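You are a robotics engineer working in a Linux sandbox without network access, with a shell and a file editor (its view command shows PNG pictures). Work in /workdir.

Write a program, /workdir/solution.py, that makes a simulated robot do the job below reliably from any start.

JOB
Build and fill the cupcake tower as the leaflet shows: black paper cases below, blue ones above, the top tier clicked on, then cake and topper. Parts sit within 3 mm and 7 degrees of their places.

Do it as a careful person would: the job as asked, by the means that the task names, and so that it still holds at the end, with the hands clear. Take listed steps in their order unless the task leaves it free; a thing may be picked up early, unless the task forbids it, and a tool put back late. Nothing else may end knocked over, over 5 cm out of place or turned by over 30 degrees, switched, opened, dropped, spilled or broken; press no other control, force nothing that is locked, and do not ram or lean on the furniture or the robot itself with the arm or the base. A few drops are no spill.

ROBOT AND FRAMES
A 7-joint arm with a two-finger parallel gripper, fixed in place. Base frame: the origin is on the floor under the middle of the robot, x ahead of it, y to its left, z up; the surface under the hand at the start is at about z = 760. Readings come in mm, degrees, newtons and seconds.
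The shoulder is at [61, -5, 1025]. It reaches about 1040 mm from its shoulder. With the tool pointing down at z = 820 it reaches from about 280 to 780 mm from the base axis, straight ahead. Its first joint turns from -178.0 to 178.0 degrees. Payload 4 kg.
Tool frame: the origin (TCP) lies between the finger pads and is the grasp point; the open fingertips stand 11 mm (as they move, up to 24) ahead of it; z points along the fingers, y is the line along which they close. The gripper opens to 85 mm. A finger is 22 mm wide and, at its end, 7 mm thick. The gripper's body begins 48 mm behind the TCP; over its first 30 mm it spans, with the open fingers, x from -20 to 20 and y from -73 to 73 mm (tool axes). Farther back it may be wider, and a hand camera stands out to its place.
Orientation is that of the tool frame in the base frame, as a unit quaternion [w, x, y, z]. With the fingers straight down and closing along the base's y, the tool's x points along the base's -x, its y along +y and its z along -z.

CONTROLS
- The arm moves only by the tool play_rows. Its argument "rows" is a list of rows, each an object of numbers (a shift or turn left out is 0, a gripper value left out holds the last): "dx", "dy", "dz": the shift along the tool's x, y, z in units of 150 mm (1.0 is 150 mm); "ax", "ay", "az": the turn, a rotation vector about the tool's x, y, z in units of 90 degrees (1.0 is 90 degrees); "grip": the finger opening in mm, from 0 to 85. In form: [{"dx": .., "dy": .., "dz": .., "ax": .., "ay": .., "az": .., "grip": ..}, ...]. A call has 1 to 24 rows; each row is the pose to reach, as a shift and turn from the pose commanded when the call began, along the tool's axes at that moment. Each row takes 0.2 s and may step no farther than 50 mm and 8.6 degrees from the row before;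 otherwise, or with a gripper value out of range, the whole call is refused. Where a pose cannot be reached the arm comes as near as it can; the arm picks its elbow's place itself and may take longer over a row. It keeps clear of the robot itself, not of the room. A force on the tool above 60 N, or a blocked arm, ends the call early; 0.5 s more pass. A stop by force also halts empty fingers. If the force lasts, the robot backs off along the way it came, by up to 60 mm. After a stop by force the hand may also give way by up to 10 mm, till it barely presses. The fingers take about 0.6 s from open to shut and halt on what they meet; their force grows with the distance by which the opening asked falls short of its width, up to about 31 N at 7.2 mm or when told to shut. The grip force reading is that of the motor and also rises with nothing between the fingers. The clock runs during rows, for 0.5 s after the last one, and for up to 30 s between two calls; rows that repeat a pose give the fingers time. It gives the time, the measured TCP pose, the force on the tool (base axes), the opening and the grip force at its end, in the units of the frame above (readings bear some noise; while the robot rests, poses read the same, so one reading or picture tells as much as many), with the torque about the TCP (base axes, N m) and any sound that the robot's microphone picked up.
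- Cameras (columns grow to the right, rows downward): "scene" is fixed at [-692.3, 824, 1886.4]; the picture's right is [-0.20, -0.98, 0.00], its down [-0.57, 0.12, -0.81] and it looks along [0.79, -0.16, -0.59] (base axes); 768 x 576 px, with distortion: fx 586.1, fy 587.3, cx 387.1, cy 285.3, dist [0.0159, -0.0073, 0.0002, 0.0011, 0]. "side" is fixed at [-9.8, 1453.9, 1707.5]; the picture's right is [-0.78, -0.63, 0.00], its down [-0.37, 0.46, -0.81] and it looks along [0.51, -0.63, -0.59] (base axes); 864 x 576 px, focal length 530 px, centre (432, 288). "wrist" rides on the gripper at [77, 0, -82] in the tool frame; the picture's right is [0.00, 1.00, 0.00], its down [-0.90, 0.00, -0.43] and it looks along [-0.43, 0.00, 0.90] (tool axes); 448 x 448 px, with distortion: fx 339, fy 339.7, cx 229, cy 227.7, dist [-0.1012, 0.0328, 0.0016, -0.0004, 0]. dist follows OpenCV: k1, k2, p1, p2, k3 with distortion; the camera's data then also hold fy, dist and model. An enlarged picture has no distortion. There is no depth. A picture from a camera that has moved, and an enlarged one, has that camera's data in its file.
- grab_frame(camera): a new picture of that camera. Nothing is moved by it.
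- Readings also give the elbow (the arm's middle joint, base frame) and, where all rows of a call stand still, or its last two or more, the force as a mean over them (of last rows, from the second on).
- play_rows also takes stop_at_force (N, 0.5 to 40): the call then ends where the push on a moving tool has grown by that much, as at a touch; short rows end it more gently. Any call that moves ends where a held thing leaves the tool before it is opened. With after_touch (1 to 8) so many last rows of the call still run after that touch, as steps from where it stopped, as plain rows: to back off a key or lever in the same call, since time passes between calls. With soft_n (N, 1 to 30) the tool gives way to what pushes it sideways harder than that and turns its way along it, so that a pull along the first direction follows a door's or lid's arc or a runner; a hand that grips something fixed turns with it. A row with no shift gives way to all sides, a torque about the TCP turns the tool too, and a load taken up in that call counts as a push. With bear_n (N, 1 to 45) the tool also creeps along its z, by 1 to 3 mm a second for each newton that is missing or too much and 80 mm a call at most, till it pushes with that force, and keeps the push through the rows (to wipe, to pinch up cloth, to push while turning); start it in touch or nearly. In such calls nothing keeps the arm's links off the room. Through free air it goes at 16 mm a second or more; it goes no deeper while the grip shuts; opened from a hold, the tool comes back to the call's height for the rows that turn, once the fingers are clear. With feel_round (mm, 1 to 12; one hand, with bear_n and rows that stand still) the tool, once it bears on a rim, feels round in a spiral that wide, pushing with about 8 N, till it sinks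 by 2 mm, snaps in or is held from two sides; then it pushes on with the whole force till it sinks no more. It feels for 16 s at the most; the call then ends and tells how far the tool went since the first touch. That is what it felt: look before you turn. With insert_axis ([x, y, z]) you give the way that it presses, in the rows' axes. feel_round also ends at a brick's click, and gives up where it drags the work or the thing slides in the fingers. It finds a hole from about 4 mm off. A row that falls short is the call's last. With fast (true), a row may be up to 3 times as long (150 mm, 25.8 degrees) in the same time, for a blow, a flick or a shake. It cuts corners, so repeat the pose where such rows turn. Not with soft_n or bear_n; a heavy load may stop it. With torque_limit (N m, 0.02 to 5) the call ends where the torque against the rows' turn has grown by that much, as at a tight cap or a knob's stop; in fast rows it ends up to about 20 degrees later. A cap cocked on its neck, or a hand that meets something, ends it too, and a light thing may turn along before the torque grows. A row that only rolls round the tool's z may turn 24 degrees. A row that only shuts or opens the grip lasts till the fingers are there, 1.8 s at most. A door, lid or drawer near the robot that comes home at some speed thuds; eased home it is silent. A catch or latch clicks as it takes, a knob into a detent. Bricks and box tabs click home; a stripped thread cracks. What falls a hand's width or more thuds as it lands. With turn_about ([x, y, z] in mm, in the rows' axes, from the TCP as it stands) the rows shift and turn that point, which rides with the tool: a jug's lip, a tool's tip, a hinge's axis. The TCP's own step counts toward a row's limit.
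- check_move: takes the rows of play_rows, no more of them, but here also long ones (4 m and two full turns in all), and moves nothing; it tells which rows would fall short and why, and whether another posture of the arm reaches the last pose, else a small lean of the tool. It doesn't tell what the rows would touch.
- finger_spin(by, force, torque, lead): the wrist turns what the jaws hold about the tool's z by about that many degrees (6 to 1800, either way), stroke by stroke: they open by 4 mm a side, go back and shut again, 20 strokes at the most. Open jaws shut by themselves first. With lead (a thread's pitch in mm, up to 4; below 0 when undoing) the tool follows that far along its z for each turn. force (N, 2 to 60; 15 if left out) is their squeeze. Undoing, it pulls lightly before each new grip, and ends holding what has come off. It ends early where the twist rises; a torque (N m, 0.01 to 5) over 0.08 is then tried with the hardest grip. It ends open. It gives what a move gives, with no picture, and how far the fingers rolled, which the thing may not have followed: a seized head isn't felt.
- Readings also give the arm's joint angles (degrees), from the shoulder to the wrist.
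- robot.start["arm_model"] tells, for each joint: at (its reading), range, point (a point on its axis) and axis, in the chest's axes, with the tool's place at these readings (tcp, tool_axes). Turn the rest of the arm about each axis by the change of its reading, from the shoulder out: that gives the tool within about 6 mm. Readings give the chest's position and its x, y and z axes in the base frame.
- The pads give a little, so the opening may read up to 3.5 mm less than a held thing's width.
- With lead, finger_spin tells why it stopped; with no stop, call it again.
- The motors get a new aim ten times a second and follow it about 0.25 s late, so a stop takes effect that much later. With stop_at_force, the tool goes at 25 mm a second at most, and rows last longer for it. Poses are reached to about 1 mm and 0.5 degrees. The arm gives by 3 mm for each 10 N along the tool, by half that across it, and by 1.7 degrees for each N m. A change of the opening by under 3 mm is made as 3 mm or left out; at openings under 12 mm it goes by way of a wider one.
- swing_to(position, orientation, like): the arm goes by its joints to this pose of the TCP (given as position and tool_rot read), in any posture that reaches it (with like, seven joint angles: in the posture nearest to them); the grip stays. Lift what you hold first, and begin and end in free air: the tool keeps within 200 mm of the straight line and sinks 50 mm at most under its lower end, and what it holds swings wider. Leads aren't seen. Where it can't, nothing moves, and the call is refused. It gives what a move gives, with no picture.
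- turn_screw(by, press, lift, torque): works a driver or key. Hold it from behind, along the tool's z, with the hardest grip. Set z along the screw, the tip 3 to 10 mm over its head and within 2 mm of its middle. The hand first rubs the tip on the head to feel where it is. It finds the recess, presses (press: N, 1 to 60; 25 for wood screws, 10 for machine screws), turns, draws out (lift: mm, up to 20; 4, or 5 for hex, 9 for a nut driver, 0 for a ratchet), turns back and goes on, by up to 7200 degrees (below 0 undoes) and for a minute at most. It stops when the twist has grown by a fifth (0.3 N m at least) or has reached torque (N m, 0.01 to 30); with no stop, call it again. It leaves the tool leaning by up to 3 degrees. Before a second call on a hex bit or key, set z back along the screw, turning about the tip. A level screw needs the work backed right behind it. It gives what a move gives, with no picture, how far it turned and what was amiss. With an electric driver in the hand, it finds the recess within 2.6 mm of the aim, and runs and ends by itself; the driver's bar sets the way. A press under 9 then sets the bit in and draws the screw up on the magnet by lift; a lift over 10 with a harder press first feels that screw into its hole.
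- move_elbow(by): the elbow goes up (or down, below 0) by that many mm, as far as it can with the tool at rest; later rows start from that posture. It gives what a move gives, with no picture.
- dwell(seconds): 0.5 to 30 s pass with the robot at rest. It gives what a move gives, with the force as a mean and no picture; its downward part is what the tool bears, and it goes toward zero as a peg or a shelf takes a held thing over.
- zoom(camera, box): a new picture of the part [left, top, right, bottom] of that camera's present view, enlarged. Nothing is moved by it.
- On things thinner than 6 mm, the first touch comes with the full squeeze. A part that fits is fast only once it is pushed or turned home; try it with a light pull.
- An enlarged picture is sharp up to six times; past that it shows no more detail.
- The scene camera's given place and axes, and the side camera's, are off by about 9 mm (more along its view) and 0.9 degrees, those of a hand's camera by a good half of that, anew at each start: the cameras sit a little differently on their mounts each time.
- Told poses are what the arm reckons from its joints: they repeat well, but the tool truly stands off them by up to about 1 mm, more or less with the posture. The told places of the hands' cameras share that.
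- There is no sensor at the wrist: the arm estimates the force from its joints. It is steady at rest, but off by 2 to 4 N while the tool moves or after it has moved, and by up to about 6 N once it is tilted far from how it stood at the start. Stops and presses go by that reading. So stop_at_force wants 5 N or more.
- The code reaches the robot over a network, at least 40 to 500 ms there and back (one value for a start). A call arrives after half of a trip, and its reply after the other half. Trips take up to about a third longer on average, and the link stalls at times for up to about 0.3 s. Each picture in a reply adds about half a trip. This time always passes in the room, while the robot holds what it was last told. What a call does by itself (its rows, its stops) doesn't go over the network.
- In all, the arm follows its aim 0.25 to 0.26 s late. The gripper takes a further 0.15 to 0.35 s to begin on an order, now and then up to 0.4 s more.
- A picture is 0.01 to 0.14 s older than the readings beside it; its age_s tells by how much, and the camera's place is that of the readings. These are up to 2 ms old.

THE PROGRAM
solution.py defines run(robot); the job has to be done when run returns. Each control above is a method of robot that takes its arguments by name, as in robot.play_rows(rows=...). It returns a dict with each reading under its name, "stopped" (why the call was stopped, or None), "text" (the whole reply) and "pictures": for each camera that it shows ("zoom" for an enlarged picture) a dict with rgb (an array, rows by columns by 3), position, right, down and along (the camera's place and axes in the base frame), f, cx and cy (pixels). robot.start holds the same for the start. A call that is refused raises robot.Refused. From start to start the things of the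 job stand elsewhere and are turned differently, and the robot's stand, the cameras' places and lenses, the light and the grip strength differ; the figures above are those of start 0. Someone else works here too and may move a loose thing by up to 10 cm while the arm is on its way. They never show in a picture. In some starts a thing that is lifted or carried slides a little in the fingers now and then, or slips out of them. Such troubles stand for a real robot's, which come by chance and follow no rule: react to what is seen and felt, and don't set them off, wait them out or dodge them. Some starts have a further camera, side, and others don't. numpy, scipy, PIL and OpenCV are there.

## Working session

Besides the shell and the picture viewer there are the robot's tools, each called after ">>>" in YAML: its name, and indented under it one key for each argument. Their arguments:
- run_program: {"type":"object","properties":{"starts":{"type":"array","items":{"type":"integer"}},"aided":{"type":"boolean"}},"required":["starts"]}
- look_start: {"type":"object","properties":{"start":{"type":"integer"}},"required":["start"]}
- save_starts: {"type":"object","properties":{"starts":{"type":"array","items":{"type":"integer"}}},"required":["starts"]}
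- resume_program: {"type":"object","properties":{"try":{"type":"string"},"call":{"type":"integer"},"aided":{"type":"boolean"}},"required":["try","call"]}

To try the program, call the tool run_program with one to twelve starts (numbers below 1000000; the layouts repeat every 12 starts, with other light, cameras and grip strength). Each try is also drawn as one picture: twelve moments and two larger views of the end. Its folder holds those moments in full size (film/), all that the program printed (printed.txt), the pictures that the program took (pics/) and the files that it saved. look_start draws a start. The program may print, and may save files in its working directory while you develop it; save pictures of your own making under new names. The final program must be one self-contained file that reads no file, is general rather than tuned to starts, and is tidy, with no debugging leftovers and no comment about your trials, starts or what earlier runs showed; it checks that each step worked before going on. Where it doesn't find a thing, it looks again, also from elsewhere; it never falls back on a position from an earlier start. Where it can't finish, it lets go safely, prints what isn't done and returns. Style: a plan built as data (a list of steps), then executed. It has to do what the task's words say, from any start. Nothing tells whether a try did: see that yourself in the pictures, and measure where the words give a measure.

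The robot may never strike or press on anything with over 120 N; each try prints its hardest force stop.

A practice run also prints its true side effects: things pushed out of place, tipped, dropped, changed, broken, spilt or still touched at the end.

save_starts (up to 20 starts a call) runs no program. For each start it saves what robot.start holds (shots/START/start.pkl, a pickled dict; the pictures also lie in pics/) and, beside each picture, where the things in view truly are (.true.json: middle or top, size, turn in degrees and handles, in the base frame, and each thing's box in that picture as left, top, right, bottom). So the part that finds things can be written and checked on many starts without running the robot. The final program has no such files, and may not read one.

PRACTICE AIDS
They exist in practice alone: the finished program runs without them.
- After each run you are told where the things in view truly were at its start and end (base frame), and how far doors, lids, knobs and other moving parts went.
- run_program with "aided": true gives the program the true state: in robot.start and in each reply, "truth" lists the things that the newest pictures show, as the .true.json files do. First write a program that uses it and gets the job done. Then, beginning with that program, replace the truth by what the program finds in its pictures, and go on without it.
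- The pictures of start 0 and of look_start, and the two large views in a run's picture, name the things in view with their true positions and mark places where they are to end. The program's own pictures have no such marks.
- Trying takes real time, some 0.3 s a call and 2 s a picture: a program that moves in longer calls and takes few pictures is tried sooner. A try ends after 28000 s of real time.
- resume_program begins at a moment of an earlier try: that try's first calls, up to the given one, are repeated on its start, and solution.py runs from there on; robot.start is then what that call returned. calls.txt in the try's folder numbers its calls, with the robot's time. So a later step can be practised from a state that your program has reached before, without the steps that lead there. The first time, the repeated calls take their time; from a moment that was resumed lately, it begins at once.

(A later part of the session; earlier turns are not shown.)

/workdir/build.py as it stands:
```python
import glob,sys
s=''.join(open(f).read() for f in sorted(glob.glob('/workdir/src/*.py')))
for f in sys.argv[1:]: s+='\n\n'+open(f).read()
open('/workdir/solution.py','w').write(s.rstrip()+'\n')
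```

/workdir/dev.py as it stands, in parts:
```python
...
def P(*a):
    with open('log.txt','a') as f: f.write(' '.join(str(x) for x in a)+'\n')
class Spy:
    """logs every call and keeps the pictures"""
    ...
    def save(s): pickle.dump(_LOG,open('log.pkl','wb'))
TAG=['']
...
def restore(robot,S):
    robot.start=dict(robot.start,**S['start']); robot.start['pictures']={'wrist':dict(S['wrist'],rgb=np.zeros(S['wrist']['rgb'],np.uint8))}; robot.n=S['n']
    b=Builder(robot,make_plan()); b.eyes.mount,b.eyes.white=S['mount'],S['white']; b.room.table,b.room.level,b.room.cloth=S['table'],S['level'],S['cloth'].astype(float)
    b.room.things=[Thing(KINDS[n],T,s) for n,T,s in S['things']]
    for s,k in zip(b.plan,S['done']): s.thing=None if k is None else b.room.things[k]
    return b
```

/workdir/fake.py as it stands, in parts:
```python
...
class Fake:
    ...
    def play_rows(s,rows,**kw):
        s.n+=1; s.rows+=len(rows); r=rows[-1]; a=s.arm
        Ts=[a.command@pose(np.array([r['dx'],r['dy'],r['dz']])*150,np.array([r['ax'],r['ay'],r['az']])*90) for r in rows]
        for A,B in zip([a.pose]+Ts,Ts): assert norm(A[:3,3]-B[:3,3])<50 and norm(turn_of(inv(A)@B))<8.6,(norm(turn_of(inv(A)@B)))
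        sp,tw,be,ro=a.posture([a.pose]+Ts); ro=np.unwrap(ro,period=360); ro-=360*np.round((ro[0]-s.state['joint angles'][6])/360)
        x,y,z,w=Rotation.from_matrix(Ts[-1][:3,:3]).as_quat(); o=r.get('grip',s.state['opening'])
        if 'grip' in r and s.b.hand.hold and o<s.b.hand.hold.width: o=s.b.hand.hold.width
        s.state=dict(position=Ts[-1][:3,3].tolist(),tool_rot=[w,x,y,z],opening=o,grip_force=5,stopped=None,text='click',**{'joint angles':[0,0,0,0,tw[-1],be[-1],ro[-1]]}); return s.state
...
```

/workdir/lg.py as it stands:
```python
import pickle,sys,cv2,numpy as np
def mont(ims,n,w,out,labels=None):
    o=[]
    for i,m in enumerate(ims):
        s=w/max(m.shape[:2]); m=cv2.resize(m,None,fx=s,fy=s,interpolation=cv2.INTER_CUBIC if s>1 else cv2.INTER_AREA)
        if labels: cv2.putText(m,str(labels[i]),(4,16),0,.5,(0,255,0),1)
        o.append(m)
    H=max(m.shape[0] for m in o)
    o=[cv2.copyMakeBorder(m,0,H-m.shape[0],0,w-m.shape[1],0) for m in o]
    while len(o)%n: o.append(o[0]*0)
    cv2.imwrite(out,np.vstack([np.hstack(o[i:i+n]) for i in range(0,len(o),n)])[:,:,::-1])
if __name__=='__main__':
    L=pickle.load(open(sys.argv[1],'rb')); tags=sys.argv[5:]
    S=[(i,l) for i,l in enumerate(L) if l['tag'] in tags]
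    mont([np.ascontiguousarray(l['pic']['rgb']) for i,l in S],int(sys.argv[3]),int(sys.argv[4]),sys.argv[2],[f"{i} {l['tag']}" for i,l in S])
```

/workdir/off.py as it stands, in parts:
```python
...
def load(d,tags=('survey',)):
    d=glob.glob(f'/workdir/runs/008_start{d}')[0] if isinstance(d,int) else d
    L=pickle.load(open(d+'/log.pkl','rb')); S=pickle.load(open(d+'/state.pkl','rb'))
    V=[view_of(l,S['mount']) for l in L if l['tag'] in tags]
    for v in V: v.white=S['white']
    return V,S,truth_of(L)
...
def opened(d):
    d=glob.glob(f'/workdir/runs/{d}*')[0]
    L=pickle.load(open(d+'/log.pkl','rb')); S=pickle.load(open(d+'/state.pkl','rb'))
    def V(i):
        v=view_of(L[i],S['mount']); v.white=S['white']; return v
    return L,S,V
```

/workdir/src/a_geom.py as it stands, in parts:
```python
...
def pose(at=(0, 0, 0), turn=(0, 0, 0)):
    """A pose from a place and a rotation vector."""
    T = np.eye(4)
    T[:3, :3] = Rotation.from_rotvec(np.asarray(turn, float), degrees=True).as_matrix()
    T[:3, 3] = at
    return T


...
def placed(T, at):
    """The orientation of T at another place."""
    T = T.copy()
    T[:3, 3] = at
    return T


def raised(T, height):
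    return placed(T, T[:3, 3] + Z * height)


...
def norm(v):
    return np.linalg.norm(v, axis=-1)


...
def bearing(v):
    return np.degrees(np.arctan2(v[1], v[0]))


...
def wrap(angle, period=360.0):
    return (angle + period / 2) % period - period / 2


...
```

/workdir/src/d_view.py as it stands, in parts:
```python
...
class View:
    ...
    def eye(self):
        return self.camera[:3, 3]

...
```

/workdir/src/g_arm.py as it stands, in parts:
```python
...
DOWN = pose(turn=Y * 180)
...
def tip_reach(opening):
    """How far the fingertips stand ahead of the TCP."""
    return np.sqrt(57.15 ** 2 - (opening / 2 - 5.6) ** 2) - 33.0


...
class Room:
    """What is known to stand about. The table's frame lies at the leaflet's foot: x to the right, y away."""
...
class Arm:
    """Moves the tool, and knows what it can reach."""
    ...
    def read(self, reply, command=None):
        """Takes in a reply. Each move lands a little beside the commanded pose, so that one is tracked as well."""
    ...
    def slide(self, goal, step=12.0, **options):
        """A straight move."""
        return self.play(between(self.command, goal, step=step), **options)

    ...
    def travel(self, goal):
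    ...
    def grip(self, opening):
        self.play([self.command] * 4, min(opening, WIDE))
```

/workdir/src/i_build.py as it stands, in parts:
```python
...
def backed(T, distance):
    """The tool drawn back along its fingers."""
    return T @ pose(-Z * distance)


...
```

View /workdir/v/a.png

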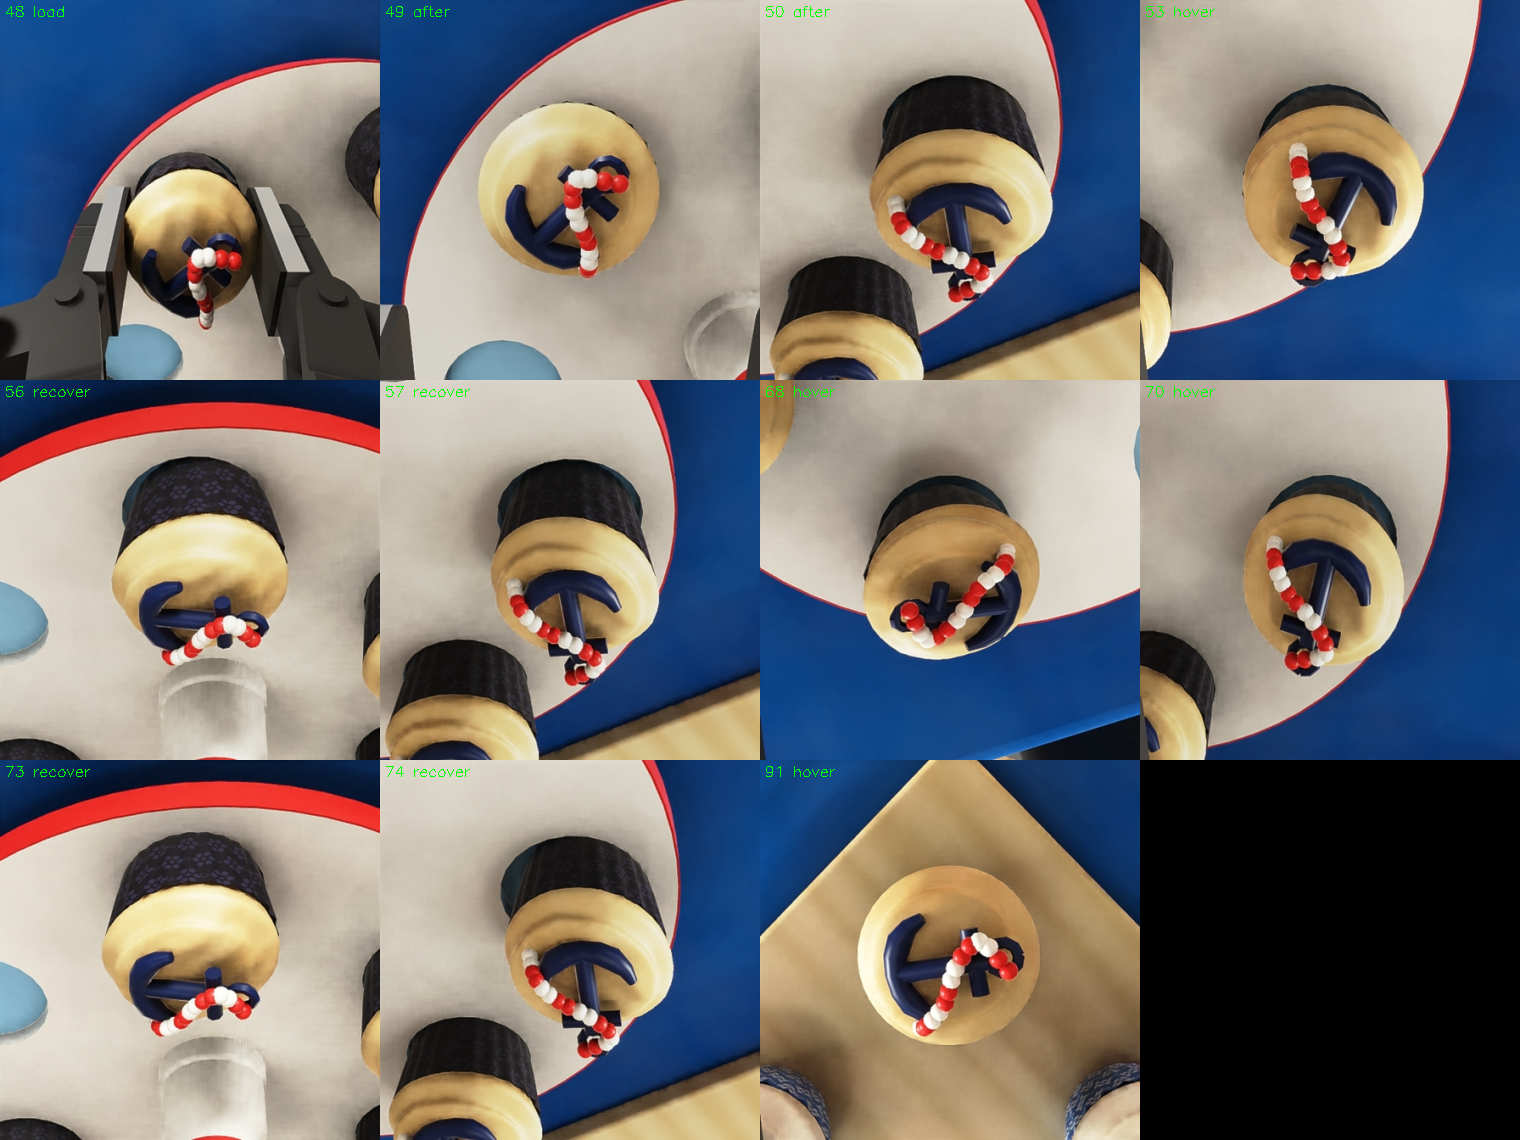

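```bash
cd /workdir; python3 - <<'E'
from off import *
L,S,V=opened('013')
for i in (25,31,37,43,46,48,49,50,53,56,73,91,92):
    print(i,L[i]['tag'],[(t['name'][:9],t['centre'],t.get('tilt'),t['size']) for t in L[i]['truth'] if 'choc' in t['name'] and norm(np.array(t['centre'])[:2]-L[i]['state']['position'][:2])<(40 if i<92 and i not in(50,56,73) else 130)])
print([t for t in L[47]['truth'] if 'bottom' in t['name']])
E
grep -E ' g=(3|4)[0-9]' -A1 runs/009*/log.txt runs/010*/log.txt runs/011*/log.txt | cut -c1-220 | sed -E "s/ j \[[^]]*\]//; s/\['mean force.*//; s/runs.//; s/_start.*log.txt//" | head -70
```

```text
25 after [('mini choc', [480.0, 421.0, 807.0], 0, [45.0, 45.0, 48.0])]
31 after [('mini choc', [497.0, 496.0, 807.0], 0, [45.0, 45.0, 48.0])]
37 after [('mini choc', [442.0, 547.0, 807.0], 0, [45.0, 45.0, 48.0])]
43 after [('mini choc', [368.0, 524.0, 807.0], 0, [45.0, 45.0, 48.0])]
46 load [('mini choc', [350.0, 450.0, 837.0], 0, [45.0, 45.0, 48.0])]
48 load [('mini choc', [351.0, 450.0, 807.0], 0, [45.0, 45.0, 48.0])]
49 after [('mini choc', [351.0, 450.0, 807.0], 0, [45.0, 45.0, 48.0])]
50 after [('mini choc', [351.0, 450.0, 807.0], 0, [45.0, 45.0, 48.0]), ('mini choc', [480.0, 421.0, 807.0], 0, [45.0, 45.0, 48.0])]
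53 hover [('mini choc', [351.0, 450.0, 807.0], 0, [45.0, 45.0, 48.0])]
56 recover [('mini choc', [350.0, 451.0, 807.0], 0, [45.0, 45.0, 48.0])]
73 recover [('mini choc', [348.0, 448.0, 807.0], 0, [45.0, 45.0, 48.0])]
91 hover [('mini choc', [163.0, 811.0, 793.0], 0, [45.0, 45.0, 48.0])]
92 recover [('mini choc', [480.0, 421.0, 807.0], 0, [45.0, 45.0, 48.0])]
[{'name': 'bottom tier', 'centre': [424.0, 473.0, 784.0], 'size': [208.0, 208.0, 48.0], 'yaw': -43.0, 'tilt': 0, 'foot_top_z': [760.0, 808.0]}]
009:  #46 play 2 g=49.5  127.1 [297.8, 602.4, 806.3] F [0.0, 0.1, 1.8] o 49.3 0.1  
009:  #47 play 5 g=44.5  129.5 [297.8, 602.5, 806.3] F [-0.1, 0.0, 1.9] o 44.5 0.0  
009-G cupcake in a black case 44.5 44.5 0.0
009:  #48 play 2 g=48.9  131.2 [297.8, 602.5, 806.3] F [0.0, 0.2, 1.8] o 49.3 0.0  
009:  #49 play 5 g=43.9  133.4 [297.8, 602.5, 806.3] F [0.1, 0.1, 2.0] o 44.5 0.0  
009-G cupcake in a black case 43.85 44.5 0.0
009:  #50 play 2 g=48.2  135.2 [297.8, 602.4, 806.3] F [-0.1, 0.2, 1.9] o 48.3 0.1  
009:  #51 play 5 g=43.2  137.5 [297.9, 602.4, 806.4] F [0.2, 0.0, 2.1] o 43.5 0.2  
009-G cupcake in a black case 43.2 43.5 0.2
009:  #52 play 2 g=47.6  139.1 [297.8, 602.4, 806.4] F [-0.1, 0.2, 1.8] o 47.4 0.0  
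009:  #53 play 5 g=42.6  141.2 [297.9, 602.5, 806.6] F [-0.1, 0.0, 2.3] o 42.9 0.4  
009-G cupcake in a black case 42.55 42.9 0.4
009:  #54 play 2 g=46.9  143.0 [297.9, 602.5, 806.5] F [0.0, 0.3, 1.8] o 47.7 0.2  
009:  #55 play 5 g=41.9  146.3 [297.9, 602.6, 806.2] F [-0.1, 0.0, 3.1] o 41.3 1.7  
009-G cupcake in a black case 41.9 41.3 1.7
009:  #56 play 2 g=46.3  148.1 [297.5, 602.4, 805.4] F [-0.1, 0.1, 2.2] o 46.1 0.0  
009:  #57 play 5 g=41.3  150.5 [297.5, 602.5, 805.9] F [-0.4, 0.1, 2.9] o 41.6 0.7  
009-G cupcake in a black case 41.25 41.6 0.7
009:  #58 play 2 g=45.6  152.1 [297.5, 602.5, 805.8] F [0.0, 0.1, 2.1] o 45.1 0.2  
009:  #59 play 5 g=40.6  154.4 [297.3, 602.3, 805.4] F [-0.8, 0.6, 1.5] o 41.3 0.5 stopped in row 5: the held thing left the tool; the commanded pose is now the measure
009-G cupcake in a black case 40.6 41.3 0.5
009:  #60 play 2 g=45.0  156.0 [297.3, 602.3, 805.4] F [-0.8, 0.5, 1.7] o 44.8 0.0  
009:  #61 play 5 g=40.0  158.3 [297.3, 602.4, 805.8] F [-0.8, 0.5, 2.5] o 40.3 0.8  
009-G cupcake in a black case 39.95 40.3 0.8
009:  #62 play 2 g=44.3  160.1 [297.3, 602.3, 805.7] F [-0.9, 0.5, 1.6] o 44.5 0.0  
009:  #63 play 5 g=39.3  162.4 [297.6, 602.4, 806.3] F [-0.9, 0.7, 2.9] o 40.0 1.2  
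009-G cupcake in a black case 39.3 40.0 1.2
009:  #64 play 2 g=43.7  164.0 [297.4, 602.3, 805.2] F [-1.2, -0.1, 2.0] o 43.5 0.1  
009:  #65 play 5 g=38.7  166.3 [297.5, 602.4, 805.8] F [-1.2, -0.1, 3.1] o 39.7 1.9  
009-G cupcake in a black case 38.65 39.7 1.9
--
009:  #78 play 2 g=49.5  187.7 [196.0, 522.6, 804.7] F [1.5, -0.2, 1.7] o 49.3 0.1  
009:  #79 play 5 g=44.5  190.1 [196.0, 522.6, 804.7] F [1.6, -0.2, 1.6] o 44.2 0.1  
009-G cupcake in a blue case 44.5 44.2 0.1
009:  #80 play 2 g=48.9  191.8 [196.0, 522.6, 804.7] F [1.7, -0.2, 1.7] o 49.3 0.1  
009:  #81 play 5 g=43.9  194.1 [196.0, 522.6, 804.7] F [1.5, -0.2, 1.4] o 44.2 0.1  
009-G cupcake in a blue case 43.85 44.2 0.1
009:  #82 play 2 g=48.2  195.9 [196.0, 522.6, 804.7] F [1.6, -0.2, 1.7] o 48.0 0.0  
009:  #83 play 5 g=43.2  198.2 [196.0, 522.6, 804.8] F [1.6, -0.3, 1.9] o 43.5 0.4  
009-G cupcake in a blue case 43.2 43.5 0.4
009:  #84 play 2 g=47.6  199.8 [196.0, 522.6, 804.8] F [1.7, -0.2, 1.7] o 47.4 0.2  
009:  #85 play 5 g=42.6  202.0 [196.0, 522.7, 804.9] F [1.5, -0.2, 2.2] o 42.9 0.7  
009-G cupcake in a blue case 42.55 42.9 0.7
009:  #86 play 2 g=46.9  203.7 [196.0, 522.6, 804.9] F [1.7, -0.1, 1.8] o 47.7 0.0  
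009:  #87 play 5 g=41.9  206.2 [195.9, 522.7, 805.3] F [1.7, -0.4, 2.6] o 40.6 1.5  
009-G cupcake in a blue case 41.9 40.6 1.5
009:  #88 play 2 g=46.3  208.1 [196.0, 522.6, 804.1] F [1.7, -0.3, 1.3] o 46.7 0.1  
009:  #89 play 5 g=41.3  210.2 [196.0, 522.9, 804.8] F [1.7, -0.5, 2.0] o 40.3 2.2  
009-G cupcake in a blue case 41.25 40.3 2.2
009:  #90 play 2 g=45.6  211.9 [196.0, 522.9, 804.8] F [1.8, -0.3, 1.2] o 46.1 0.0  
009:  #91 play 5 g=40.6  214.1 [195.4, 522.2, 803.7] F [1.0, -1.0, 1.2] o 41.3 0.1 stopped in row 5: the held thing left the tool; the commanded pose is now the measure
009-G cupcake in a blue case 40.6 41.3 0.1
009:  #92 play 2 g=45.0  215.5 [195.5, 522.2, 803.8] F [1.1, -0.9, 1.1] o 45.1 0.0  
009:  #93 play 5 g=40.0  217.9 [195.4, 522.1, 803.4] F [1.0, -1.4, 1.6] o 41.3 0.1 stopped in row 5: the held thing left the tool; the commanded pose is now the measure
009-G cupcake in a blue case 39.95 41.3 0.1
009:  #94 play 2 g=44.3  219.3 [195.4, 522.1, 803.5] F [0.9, -1.3, 1.7] o 44.5 0.0  
009:  #95 play 5 g=39.3  221.4 [195.4, 522.1, 803.7] F [1.0, -1.3, 2.2] o 39.7 0.3  
009-G cupcake in a blue case 39.3 39.7 0.3
009:  #96 play 2 g=43.7  223.0 [195.4, 522.1, 803.6] F [0.9, -1.4, 1.8] o 44.5 0.1  
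009:  #97 play 5 g=38.7  225.4 [195.4, 522.2, 804.0] F [0.9, -1.4, 2.4] o 39.0 1.2  
009-G cupcake in a blue case 38.65 39.0 1.2
--
009:  #130 play 5 g=49.7  288.0 [582.8, 138.6, 799.5] F [-0.3, 0.3, 2.5] o 49.6 2.1  
009-G cake 49.65 49.6 2.1
--
010:  #50 play 4 g=44.0  140.5 [424.6, 472.4, 859.9] F [1.3, 0.0, 1.4] o 43.5 0.1  
010-  #51 play 7   142.9 [424.1, 472.2, 934.7] F [0.0, 0.5, 0.3] o 43.5 0.1  
--
010:  #58 play 4 g=36.0  156.3 [297.0, 602.3, 805.7] F [-0.2, -0.5, 3.5] o 37.8 3.6  
010-  #59 play 4   158.1 [297.2, 602.5, 833.1] F [-0.6, -1.1, 1.1] o 37.8 3.8  
```

```bash
cd /workdir; grep -E ' g=(3[0-9]|45)\.' -A1 runs/010*/log.txt runs/011*/log.txt runs/012*/log.txt | grep -v '^--' | cut -c1-220 | sed -E "s/\['mean force.*//; s/runs.//; s/_start.*log.txt//" | head -50; sed -n '/#275 /,/#282 /p' runs/013_start24/log.txt | cut -c1-330
```

```text
010:  #58 play 4 g=36.0  156.3 [297.0, 602.3, 805.7] j [69, 58, 1, 56, -2, 65, -127] F [-0.2, -0.5, 3.5] o 37.8 3.6  
010-  #59 play 4   158.1 [297.2, 602.5, 833.1] j [69, 57, 2, 54, -2, 69, -127] F [-0.6, -1.1, 1.1] o 37.8 3.8  
011:  #57 play 4 g=36.0  152.4 [296.8, 603.4, 804.8] j [67, 59, -3, 55, 2, 65, -129] F [-1.1, -1.1, 1.8] o 37.8 4.1  
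011-  #58 play 4   154.2 [297.4, 603.5, 833.5] j [67, 57, -2, 54, 2, 69, -129] F [-0.1, -0.4, 0.2] o 37.8 3.5  
011:  #79 play 4 g=36.0  194.0 [271.0, 703.2, 806.0] j [65, 67, -27, 42, 28, 65, -9] F [0.7, 0.3, 3.0] o 37.8 3.7  
011-  #80 play 4   195.8 [271.1, 703.5, 833.6] j [65, 66, -27, 40, 27, 68, -8] F [0.4, -0.6, 1.1] o 37.8 3.5  
011:  #140 play 4 g=36.0  304.9 [196.2, 522.3, 805.8] j [59, 50, -29, 84, 27, 53, -21] F [-0.1, 0.8, 3.7] o 37.8 3.5  
011-  #141 play 4   306.6 [196.1, 522.7, 833.7] j [59, 47, -30, 83, 26, 57, -20] F [-0.6, -0.8, 0.9] o 37.8 3.4  
011:  #160 play 4 g=36.0  341.3 [218.1, 648.9, 805.7] j [67, 65, -28, 48, 27, 72, -13] F [0.3, -0.7, 2.9] o 38.1 3.5  
011-  #161 play 4   343.1 [218.2, 649.4, 833.3] j [67, 63, -28, 46, 26, 75, -13] F [0.1, 0.0, 1.5] o 38.1 4.1  
011:  #173 play 4 g=33.0  368.0 [713.3, 187.7, 891.4] j [11, 64, -21, 31, 18, 88, -6] F [-0.5, -1.3, 1.4] o 33.3 0.0  
011-  #174 pic 44 hover [131, 102, 343, 314]
011:  #200 play 4 g=45.0  422.6 [582.7, 138.1, 799.9] j [4, 48, -18, 85, 17, 50, -12] F [-0.6, -0.8, 2.3] o 46.4 3.9  
011-  #201 play 4   424.3 [582.7, 138.4, 827.2] j [4, 45, -18, 84, 16, 53, -11] F [1.0, -1.9, -0.4] o 46.4 4.1  
  #275 play 14   736.6 [162.8, 787.8, 876.6] j [83, 66, 10, 28, -14, 68, 12] F [-0.5, -0.7, 1.2] o 57.3 0.1  
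  #276 play 4 g=65.0  738.7 [162.7, 787.6, 876.3] j [84, 66, 10, 28, -14, 68, 12] F [0.3, -0.2, 0.9] o 65.3 0.0  ['mean force: [0.28, -0.21, 0.93]']
  #277 pic 91 hover [146, 130, 334, 318]
measure a black case [162.8 810.6 769.5] y-0.0 t0.0 d [-0.2 -1.3  0.3] [ 0. -0. -0.] met 0.99 rate 0.77
  #278 play 2   740.9 [162.1, 792.3, 858.0] j [84, 68, 10, 28, -13, 66, 12] F [0.0, -0.3, 0.8] o 65.3 0.1  
  #279 play 5  {'stop_at_force': 7} 744.1 [162.4, 808.4, 804.9] j [83, 75, 10, 21, -13, 66, 11] F [0.0, -0.4, 2.4] o 65.3 0.0  
  #280 play 4 g=36.0  746.7 [162.6, 808.5, 805.6] j [83, 75, 10, 21, -13, 66, 11] F [-0.2, -1.0, 4.2] o 36.8 13.5  ['mean force: [-0.13, -0.67, 3.4]']
  #281 play 4   747.9 [162.5, 808.9, 813.9] j [83, 75, 10, 20, -13, 68, 11] F [0.0, -1.2, 1.1] o 36.8 0.0 stopped in row 2: the held thing left the tool; the commanded pose is now the measured one ['stopped in row 2: the held thing left the tool; the commanded pose is now the measured one']
TROUBLE the cupcake in a black case didn't come up with the fingers
  #282 play 4 g=57.0  750.2 [162.6, 808.9, 813.5] j [83, 75, 10, 20, -13, 68, 11] F [0.2, -1.2, 1.4] o 57.6 0.1  ['mean force: [0.1, -1.24, 1.4]']grep: runs/012*/log.txt: No such file or directory
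```

```bash
cd /workdir
cat > exp8.py <<'E'
SEQ=[36]
def run(robot):
    robot=Spy(robot)
    try:
        TAG[0]='x'
        robot.zoom(camera='wrist',box=[70,100,418,448])
        for g in SEQ:
            robot.play_rows(rows=[{'grip':g}]*4)
            robot.zoom(camera='wrist',box=[70,100,418,448])
            for k in range(5): robot.dwell(seconds=.5)
        robot.zoom(camera='wrist',box=[70,100,418,448])
    finally: robot.save()
E
python3 build.py dev.py exp8.py
```

```text
(no output)
```

>>> resume_program:
  try: "013_start24"
  call: 279
  aided: true

```text
start 24: the program ran to its end; ended at 756 s after 9 calls; force stops 0; side effects: tower cupcake0 broken; tower cupcake1 broken; tower cupcake0 is still touched; picture: runs/014_start24/film.png
truly, at the start (base frame, mm): bottom tier middle [424.0, 473.0, 784.0], turned -43.0 degrees; mini chocolate cupcake middle [163.0, 811.0, 793.0], turned -79.0 degrees; mini chocolate cupcake middle [272.0, 705.0, 793.0], turned -42.0 degrees; mini chocolate cupcake middle [119.0, 661.0, 793.0], turned -17.0 degrees; mini chocolate cupcake middle [297.0, 603.0, 793.0], turned 36.0 degrees; mini chocolate cupcake middle [26.0, 704.0, 793.0], turned 47.0 degrees; mini chocolate cupcake middle [166.0, 596.0, 793.0], turned -34.0 degrees; mini vanilla cupcake middle [217.0, 758.0, 793.0], turned -67.0 degrees; mini vanilla cupcake middle [110.0, 756.0, 793.0], turned -30.0 degrees; mini vanilla cupcake middle [219.0, 650.0, 793.0], turned -63.0 degrees; mini vanilla cupcake middle [196.0, 523.0, 793.0], turned 65.0 degrees; red banded pillar middle [537.0, 206.0, 806.0], turned 37.0 degrees; blue banded pillar middle [409.0, 278.0, 795.0], turned 32.0 degrees; middle tier middle [605.0, 307.0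, 787.0], turned -46.0 degrees; little iced cake middle [583.0, 139.0, 791.0], turned 9.0 degrees; life ring topper middle [654.0, 94.0, 804.0], turned -46.0 degrees
truly, at the end (base frame, mm): bottom tier middle [424.0, 473.0, 784.0], turned -43.0 degrees; mini chocolate cupcake middle [162.0, 811.0, 793.0], turned -79.0 degrees; mini chocolate cupcake middle [348.0, 448.0, 807.0], turned 17.0 degrees; mini chocolate cupcake middle [497.0, 496.0, 807.0], turned -59.0 degrees; mini chocolate cupcake middle [480.0, 421.0, 807.0], turned 40.0 degrees; mini chocolate cupcake middle [368.0, 524.0, 807.0], turned 34.0 degrees; mini chocolate cupcake middle [442.0, 547.0, 807.0], turned -61.0 degrees; mini vanilla cupcake middle [217.0, 758.0, 793.0], turned -67.0 degrees; mini vanilla cupcake middle [110.0, 756.0, 793.0], turned -30.0 degrees; mini vanilla cupcake middle [219.0, 650.0, 793.0], turned -63.0 degrees; mini vanilla cupcake middle [196.0, 523.0, 793.0], turned 65.0 degrees; red banded pillar middle [424.0, 473.0, 833.0], turned 139.0 degrees; blue banded pillar middle [409.0, 278.0, 795.0], turned 32.0 degrees; middle tier middle [605.0, 307.0, 787.0], turned -46.0 degrees; little iced cake middle [583.0, 139.0, 791.0], turned 9.0 degrees; life ring topper middle [654.0, 94.0, 804.0], turned -46.0 degrees
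```

```bash
cd /workdir; cut -c1-200 runs/014_start24/log.txt | sed -E "s/ j \[[^]]*\]//; s/\['mean force.*//"; python3 lg.py runs/014_start24/log.pkl v/a.png 3 500 x
```

```text
  #1 pic 0 x [70, 100, 418, 448]
  #2 play 4 g=36.0  747.4 [162.7, 808.4, 805.7] F [0.0, -1.0, 4.7] o 35.5 27.5  
  #3 pic 1 x [70, 100, 418, 448]
  #4 dwel 0  {'seconds': 0.5} 749.5 [161.9, 808.7, 804.6] F [0.2, -0.2, 2.1] o 36.8 0.7  
  #5 dwel 0  {'seconds': 0.5} 750.9 [161.9, 808.7, 804.6] F [0.2, -0.3, 2.0] o 36.8 1.1  
  #6 dwel 0  {'seconds': 0.5} 752.5 [162.0, 808.7, 804.6] F [0.2, -0.4, 1.8] o 36.8 1.3  
  #7 dwel 0  {'seconds': 0.5} 753.9 [162.0, 808.7, 804.6] F [0.5, -0.2, 1.9] o 36.8 0.8  
  #8 dwel 0  {'seconds': 0.5} 755.3 [162.0, 808.7, 804.6] F [0.4, -0.5, 1.9] o 36.8 0.7  
  #9 pic 2 x [70, 100, 418, 448]
```

View /workdir/v/a.png

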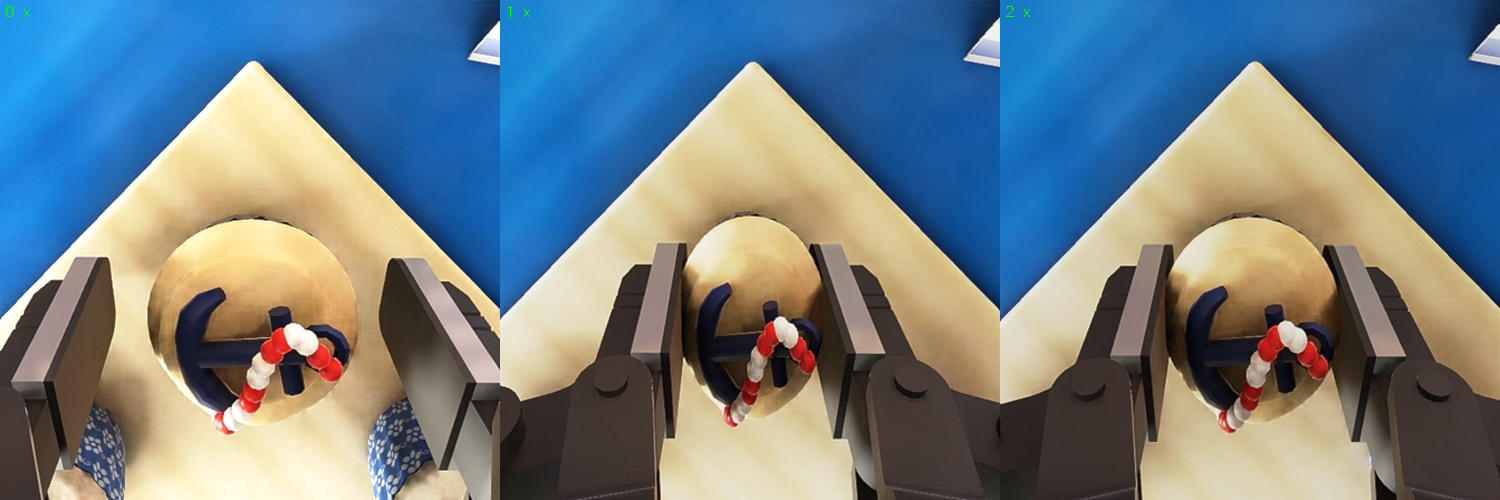

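```bash
cd /workdir; cat > exp8.py <<'E'
SEQ=[40,40,39,39,38,38,38,37.5,37.5,37,37,37,36.5,36.5,36,36]
def run(robot):
    R=robot; robot=Spy(robot); room=Room()
    S=pickle.loads(__import__('base64').b64decode(START)); robot.start=dict(robot.start,**S); arm=Arm(robot,room); home=arm.pose
    def rd(): return '%.1f/%.1f%s'%(arm.reply['opening'],arm.reply['grip_force'],'!' if arm.reply['stopped'] else '')
    try:
        for g in SEQ:
            o=[]; arm.grip(g); o.append(rd())
            for k in range(3): arm.read(robot.dwell(seconds=.5)); o.append(rd())
            arm.slide(raised(home,28),step=7); o.append('up '+rd())
            for k in range(3): arm.read(robot.dwell(seconds=.5)); o.append(rd())
            robot.zoom(camera='wrist',box=[70,100,418,448])
            t=min(robot.truth,key=lambda t:norm(np.array(t['centre'])-arm.pose[:3,3])); o.append(str(t['centre'])+str(t['tilt']))
            arm.slide(raised(home,1),step=7); o.append('down '+rd())
            arm.grip(60); arm.slide(home)
            P('G',g,*o)
    finally: robot.save()
E
python3 - <<'E'
import pickle,base64
S=pickle.load(open('/workdir/runs/013_start24/snaps.pkl','rb'))[1]['start']
open('/tmp/st.py','w').write('START=%r\n'%base64.b64encode(pickle.dumps(S)))
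E
python3 build.py dev.py exp8.py /tmp/st.py
```

```text
(no output)
```

>>> resume_program:
  try: "013_start24"
  call: 279
  aided: true

```text
start 24: the program ran to its end; ended at 1047 s after 192 calls; force stops 0; side effects: tower cupcake0 broken; tower cupcake1 broken; picture: runs/015_start24/film.png
truly, at the start (base frame, mm): bottom tier middle [424.0, 473.0, 784.0], turned -43.0 degrees; mini chocolate cupcake middle [163.0, 811.0, 793.0], turned -79.0 degrees; mini chocolate cupcake middle [272.0, 705.0, 793.0], turned -42.0 degrees; mini chocolate cupcake middle [119.0, 661.0, 793.0], turned -17.0 degrees; mini chocolate cupcake middle [297.0, 603.0, 793.0], turned 36.0 degrees; mini chocolate cupcake middle [26.0, 704.0, 793.0], turned 47.0 degrees; mini chocolate cupcake middle [166.0, 596.0, 793.0], turned -34.0 degrees; mini vanilla cupcake middle [217.0, 758.0, 793.0], turned -67.0 degrees; mini vanilla cupcake middle [110.0, 756.0, 793.0], turned -30.0 degrees; mini vanilla cupcake middle [219.0, 650.0, 793.0], turned -63.0 degrees; mini vanilla cupcake middle [196.0, 523.0, 793.0], turned 65.0 degrees; red banded pillar middle [537.0, 206.0, 806.0], turned 37.0 degrees; blue banded pillar middle [409.0, 278.0, 795.0], turned 32.0 degrees; middle tier middle [605.0, 307.0, 787.0], turned -46.0 degrees; little iced cake middle [583.0, 139.0, 791.0], turned 9.0 degrees; life ring topper middle [654.0, 94.0, 804.0], turned -46.0 degrees
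truly, at the end (base frame, mm): bottom tier middle [424.0, 473.0, 784.0], turned -43.0 degrees; mini chocolate cupcake middle [163.0, 814.0, 793.0], turned -79.0 degrees; mini chocolate cupcake middle [348.0, 448.0, 807.0], turned 17.0 degrees; mini chocolate cupcake middle [497.0, 496.0, 807.0], turned -59.0 degrees; mini chocolate cupcake middle [480.0, 421.0, 807.0], turned 40.0 degrees; mini chocolate cupcake middle [368.0, 524.0, 807.0], turned 34.0 degrees; mini chocolate cupcake middle [442.0, 547.0, 807.0], turned -61.0 degrees; mini vanilla cupcake middle [217.0, 758.0, 793.0], turned -67.0 degrees; mini vanilla cupcake middle [110.0, 756.0, 793.0], turned -30.0 degrees; mini vanilla cupcake middle [219.0, 650.0, 793.0], turned -63.0 degrees; mini vanilla cupcake middle [196.0, 523.0, 793.0], turned 65.0 degrees; red banded pillar middle [424.0, 473.0, 833.0], turned 139.0 degrees; blue banded pillar middle [409.0, 278.0, 795.0], turned 32.0 degrees; middle tier middle [605.0, 307.0, 787.0], turned -46.0 degrees; little iced cake middle [583.0, 139.0, 791.0], turned 9.0 degrees; life ring topper middle [654.0, 94.0, 804.0], turned -46.0 degrees
```

```bash
cd /workdir; grep '^G' runs/015*/log.txt
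```

```text
G 40 43.2/0.1! 40.3/1.1 40.3/1.0 40.3/1.1 up 40.3/1.1 40.3/1.2 40.3/0.8 40.3/1.3 [162.0, 811.0, 821.0]0 down 40.3/0.4
G 40 41.6/0.9! 40.6/1.3 40.6/0.9 40.6/1.0 up 40.6/1.1 40.6/1.1 40.6/0.9 40.6/1.2 [162.0, 811.0, 820.0]0 down 40.6/1.1
G 39 39.7/0.5! 39.7/0.9 39.7/0.4 39.7/0.6 up 39.7/0.4 39.7/0.3 39.7/0.6 39.7/0.5 [162.0, 812.0, 821.0]0 down 39.7/1.0
G 39 40.3/2.4! 39.7/0.9 39.7/0.6 39.7/0.6 up 39.7/0.9 39.7/0.7 39.7/0.3 39.7/0.7 [162.0, 812.0, 821.0]0 down 39.7/0.9
G 38 38.1/0.7! 38.4/1.2 38.4/0.6 38.4/0.7 up 38.1/1.5 38.1/1.3 38.4/0.8 38.4/1.1 [162.0, 812.0, 821.0]0 down 38.1/0.9
G 38 38.4/1.6 38.4/1.2 38.4/0.9 38.4/1.1 up 38.4/0.9 38.4/1.0 38.4/1.2 38.4/1.5 [162.0, 814.0, 820.0]0 down 38.4/1.2
G 38 45.4/2.3! 38.7/0.7 38.7/1.3 38.7/1.2 up 38.7/1.1 38.7/1.0 38.7/0.7 38.7/0.9 [162.0, 813.0, 820.0]0 down 38.7/0.8
G 37.5 38.1/1.7 38.1/1.6 38.1/1.2 38.1/1.8 up 38.1/1.0 38.1/1.0 38.1/1.0 38.1/1.3 [162.0, 814.0, 820.0]0 down 38.1/0.9
G 37.5 38.1/0.4! 38.1/1.0 38.1/0.3 38.1/1.0 up 38.1/0.9 38.1/1.0 38.1/0.7 38.1/0.5 [162.0, 815.0, 821.0]0 down 38.1/0.6
G 37 37.1/0.7 37.1/1.0 37.1/1.3 37.1/0.8 up 37.1/1.3 37.1/0.5 37.1/1.1 37.1/0.9 [162.0, 813.0, 819.0]0 down 37.1/1.3
G 37 37.8/0.8 37.8/1.2 37.8/1.2 37.8/0.6 up 37.8/0.1 37.8/1.1 37.8/1.1 37.8/1.1 [162.0, 814.0, 821.0]0 down 37.8/0.8
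G 37 38.1/0.1! 33.3/17.6 37.8/0.6 37.8/0.9 up 37.8/0.3 37.8/0.6 37.8/0.3 37.8/1.0 [162.0, 814.0, 821.0]0 down 37.8/0.9
G 36.5 37.1/1.1 37.1/1.5 37.1/1.4 37.1/1.1 up 37.1/0.8 37.1/0.7 37.1/0.6 37.1/0.8 [163.0, 815.0, 821.0]0 down 37.1/0.5
G 36.5 37.1/0.8! 37.1/0.7 37.1/0.7 37.1/0.8 up 37.1/1.2 37.1/0.7 37.1/1.0 37.1/0.4 [162.0, 814.0, 821.0]0 down 37.1/0.9
G 36 36.5/1.2 36.5/0.8 36.5/1.0 36.5/1.3 up 36.5/1.1 36.5/0.9 36.5/0.6 36.5/1.0 [162.0, 814.0, 821.0]0 down 36.5/0.9
G 36 36.5/1.1! 36.5/0.9 36.5/1.3 36.5/1.5 up 36.5/1.2 36.5/0.4 36.5/1.0 36.5/1.2 [162.0, 815.0, 821.0]0 down 36.5/0.9
```

```bash
cd /workdir; grep -E 'g=|^G' runs/015*/log.txt | cut -c1-250 | sed -E "s/ j \[[^]]*\]//; s/\['mean force.*//; s/; the commanded.*//; s/^(G [0-9.]+).*/\1/" | head -50; sed -n 1,14p runs/015*/log.txt | cut -c1-330| sed -E "s/ j \[[^]]*\]//"
```

```text
  #1 play 4 g=40.0  746.5 [162.6, 808.1, 803.7] F [-0.1, 0.1, 1.7] o 43.2 0.1 stopped in row 4: the held thing left the tool
  #11 play 4 g=60.0  761.9 [162.1, 808.6, 805.8] F [0.5, -0.8, 1.5] o 60.5 0.1  
G 40
  #13 play 4 g=40.0  765.7 [162.0, 808.6, 805.5] F [0.1, -1.6, 1.0] o 41.6 0.9 stopped in row 4: the held thing left the tool
  #23 play 4 g=60.0  781.0 [162.4, 808.3, 806.1] F [0.5, 0.4, 0.9] o 60.5 0.0  
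G 40
  #25 play 4 g=39.0  784.6 [162.4, 808.1, 804.8] F [-0.2, -0.2, 0.8] o 39.7 0.5 stopped in row 4: the held thing left the tool
  #35 play 4 g=60.0  800.2 [161.8, 808.8, 805.5] F [0.2, -0.5, 1.9] o 60.5 0.1  
G 39
  #37 play 4 g=39.0  803.7 [162.6, 808.7, 804.7] F [-0.6, -0.7, 3.6] o 40.3 2.4 stopped in row 4: the held thing left the tool
  #47 play 4 g=60.0  819.1 [161.9, 808.5, 805.7] F [-0.6, 0.4, 1.3] o 60.5 0.1  
G 39
  #49 play 4 g=38.0  822.5 [161.7, 808.8, 804.7] F [-0.5, -0.3, 1.2] o 38.1 0.7 stopped in row 4: the held thing left the tool
  #59 play 4 g=60.0  838.0 [162.4, 809.2, 805.9] F [0.1, 0.1, 1.7] o 60.2 0.1  
G 38
  #61 play 4 g=38.0  841.3 [162.3, 809.1, 804.8] F [-0.1, 0.2, 2.3] o 38.4 1.6  
  #71 play 4 g=60.0  856.8 [162.3, 808.5, 805.9] F [1.5, -1.0, 1.9] o 60.5 0.1  
G 38
  #73 play 4 g=38.0  860.8 [162.4, 808.3, 805.1] F [0.9, -0.6, 1.9] o 45.4 2.3 stopped in row 4: the held thing left the tool
  #83 play 4 g=60.0  876.0 [162.6, 809.0, 806.3] F [0.6, -1.4, 1.0] o 60.5 0.0  
G 38
  #85 play 4 g=37.5  879.5 [162.4, 809.0, 805.6] F [0.5, -0.6, 1.9] o 38.1 1.7  
  #95 play 4 g=60.0  894.9 [161.6, 808.5, 805.7] F [-0.2, -1.3, 1.3] o 60.2 0.1  
G 37.5
  #97 play 4 g=37.5  898.5 [162.3, 808.3, 804.2] F [0.1, -0.9, 1.5] o 38.1 0.4 stopped in row 4: the held thing left the tool
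  #107 play 4 g=60.0  914.0 [162.7, 808.4, 805.4] F [-1.1, -0.5, 2.2] o 59.5 0.1  
G 37.5
  #109 play 4 g=37.0  917.4 [162.3, 809.1, 805.7] F [-0.6, -1.1, 2.7] o 37.1 0.7  
  #119 play 4 g=60.0  932.6 [162.0, 808.5, 805.8] F [1.4, -0.7, 0.4] o 60.2 0.1  
G 37
  #121 play 4 g=37.0  935.9 [162.0, 808.5, 804.8] F [1.2, -0.5, 0.7] o 37.8 0.8  
  #131 play 4 g=60.0  951.4 [162.0, 808.3, 806.4] F [-0.6, 0.2, 0.7] o 60.5 0.0  
G 37
  #133 play 4 g=37.0  955.2 [162.1, 808.5, 805.3] F [-0.7, 0.4, 0.5] o 38.1 0.1 stopped in row 4: the held thing left the tool
  #143 play 4 g=60.0  970.4 [162.3, 808.6, 805.6] F [1.1, -2.0, 1.3] o 60.5 0.1  
G 37
  #145 play 4 g=36.5  973.6 [162.2, 808.6, 804.5] F [1.2, -2.1, 1.2] o 37.1 1.1  
  #155 play 4 g=60.0  989.2 [162.4, 808.2, 806.2] F [0.0, 0.6, 1.0] o 60.2 0.1  
G 36.5
  #157 play 4 g=36.5  992.8 [161.7, 808.7, 804.8] F [0.2, -0.7, 1.2] o 37.1 0.8 stopped in row 4: the held thing left the tool
  #167 play 4 g=60.0  1008.1 [162.2, 808.5, 805.7] F [-0.5, 0.0, 1.5] o 60.2 0.1  
G 36.5
  #169 play 4 g=36.0  1011.4 [162.3, 808.6, 804.8] F [-0.2, 0.2, 1.3] o 36.5 1.2  
  #179 play 4 g=60.0  1027.0 [162.5, 809.0, 805.4] F [0.9, -0.1, 1.1] o 60.5 0.1  
G 36
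  #181 play 4 g=36.0  1030.3 [162.4, 809.2, 804.4] F [1.2, -0.3, 1.4] o 36.5 1.1 stopped in row 4: the held thing left the tool
  #191 play 4 g=60.0  1045.7 [162.5, 808.5, 806.0] F [-0.2, -0.6, 1.6] o 60.2 0.0  
G 36
  #1 play 4 g=40.0  746.5 [162.6, 808.1, 803.7] F [-0.1, 0.1, 1.7] o 43.2 0.1 stopped in row 4: the held thing left the tool; the commanded pose is now the measured one ['mean force: [-0.06, -0.39, 2.71]', 'stopped in row 4: the held thing left the tool; the commanded pose is now the measured one'
  #2 dwel 0  {'seconds': 0.5} 748.0 [162.5, 808.2, 803.8] F [-0.5, 0.2, 2.0] o 40.3 1.1  ['mean force: [-0.42, 0.12, 2.01]']
  #3 dwel 0  {'seconds': 0.5} 749.5 [162.6, 808.2, 803.8] F [-0.4, 0.2, 2.3] o 40.3 1.0  ['mean force: [-0.43, 0.14, 2.15]']
  #4 dwel 0  {'seconds': 0.5} 750.9 [162.6, 808.2, 803.8] F [-0.4, 0.1, 2.2] o 40.3 1.1  ['mean force: [-0.39, 0.14, 2.17]']
  #5 play 5   753.0 [161.7, 808.9, 832.8] F [0.2, -1.4, 1.8] o 40.3 1.1  
  #6 dwel 0  {'seconds': 0.5} 754.4 [161.7, 808.9, 832.4] F [0.4, -1.4, 2.2] o 40.3 1.2  ['mean force: [0.44, -1.41, 2.21]']
  #7 dwel 0  {'seconds': 0.5} 755.8 [161.7, 808.9, 832.4] F [0.5, -1.5, 2.2] o 40.3 0.8  ['mean force: [0.45, -1.41, 2.22]']
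  #8 dwel 0  {'seconds': 0.5} 757.3 [161.7, 808.9, 832.4] F [0.5, -1.3, 2.3] o 40.3 1.3  ['mean force: [0.45, -1.42, 2.24]']
  #9 pic 0  [70, 100, 418, 448]
  #10 play 4   759.7 [161.8, 808.6, 805.7] F [0.6, -1.1, 1.3] o 40.3 0.4  
  #11 play 4 g=60.0  761.9 [162.1, 808.6, 805.8] F [0.5, -0.8, 1.5] o 60.5 0.1  ['mean force: [0.59, -0.91, 1.49]']
  #12 play 1   763.0 [162.1, 808.5, 805.0] F [0.2, -0.8, 2.0] o 60.5 0.0  
G 40 43.2/0.1! 40.3/1.1 40.3/1.0 40.3/1.1 up 40.3/1.1 40.3/1.2 40.3/0.8 40.3/1.3 [162.0, 811.0, 821.0]0 down 40.3/0.4
  #13 play 4 g=40.0  765.7 [162.0, 808.6, 805.5] F [0.1, -1.6, 1.0] o 41.6 0.9 stopped in row 4: the held thing left the tool; the commanded pose is now the measured one ['mean force: [0.04, -1.23, 1.06]', 'stopped in row 4: the held thing left the tool; the commanded pose is now the measured one'
```

```bash
cd /workdir; cat > exp8.py <<'E'
def run(robot):
    import base64,zlib
    robot=Spy(robot); first,S=pickle.loads(zlib.decompress(base64.b64decode(RESUME))); b=restore(robot,S); arm=b.arm; room=b.room
    def rd(): return '%.1f/%.1f%s'%(arm.reply['opening'],arm.reply['grip_force'],'!' if arm.reply['stopped'] else '')
    def true(p):
        robot.zoom(camera='wrist',box=[70,100,418,448]); return min(robot.truth,key=lambda t:norm(np.array(t['centre'])[:2]-p[:2]))
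    try:
        arm.slide(backed(arm.command,75))
        for at,conds in PLAN:
            thing=min(room.things,key=lambda t:norm(t.pose[:2,3]-at)); dead=False
            for side,pitch,dip,seq,n in conds:
                def goal(): return placed(np.eye(4),thing.pose[:3,3])@pose(Z*30,Z*(bearing(thing.pose[:3,3])+side))@pose(turn=Y*pitch)@backed(DOWN,tip_reach(45)-dip)
                try: arm.travel(backed(goal(),75))
                except Trouble as e: P('G skip',side,pitch); continue
                arm.grip(65); t=true(thing.pose[:3,3]); thing.pose[:2,3]=t['centre'][:2]
                arm.slide(goal()); home=arm.command
                for k in range(n):
                    o=[]; t0=arm.reply['clock']
                    for g in seq: arm.grip(g); o.append(rd())
                    o.append('%.1fs Fz%.1f'%(arm.reply['clock']-t0,arm.reply['ft_force'][2]))
                    arm.read(robot.dwell(seconds=1)); o.append(rd())
                    arm.slide(raised(home,20),step=7); o.append('up '+rd())
                    arm.slide(raised(home,1),step=7); o.append('down '+rd())
                    dead=any('!' in x for x in o) or arm.reply['grip_force']<.3*(45-arm.opening)
                    arm.grip(65); arm.slide(home)
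                    P('G',at,'anchor',int(wrap(t['yaw']-bearing(home[:3,0]),180)),'side',side,'p',pitch,'dip',dip,seq,*o,'DEAD'*int(dead))
                    if dead: break
                arm.slide(backed(home,75))
                if dead: break
    finally: robot.save()
PLAN=[((163,811),[(180,18,8,[36],2),(0,-18,16,[36],2),(0,-26,16,[36],2)]),
 ((196,523),[(0,0,16,[36],3),(90,0,16,[36],3),(0,-18,16,[36],3),(45,-18,16,[36],3),(0,-35,16,[36],3)]),
 ((219,650),[(0,0,16,[37],3),(0,0,16,[38],3),(0,0,16,[39],3),(0,0,16,[40],3),(0,0,16,[41],3),(0,0,16,[42],3)]),
 ((480,421),[(90,0,16,[35.5],3),(90,0,16,[35],3),(90,0,16,[34],3),(90,0,16,[33],3)]),
 ((368,524),[(90,0,16,[48,44.5,41,37.5],8)])]
E
python3 - <<'E'
import pickle,base64,zlib
S=pickle.load(open('/workdir/runs/013_start24/snaps.pkl','rb'))[6]
open('/tmp/st.py','w').write('RESUME=%r\n'%base64.b64encode(zlib.compress(pickle.dumps((6,S)))))
E
python3 build.py dev.py exp8.py /tmp/st.py
```

```text
(no output)
```

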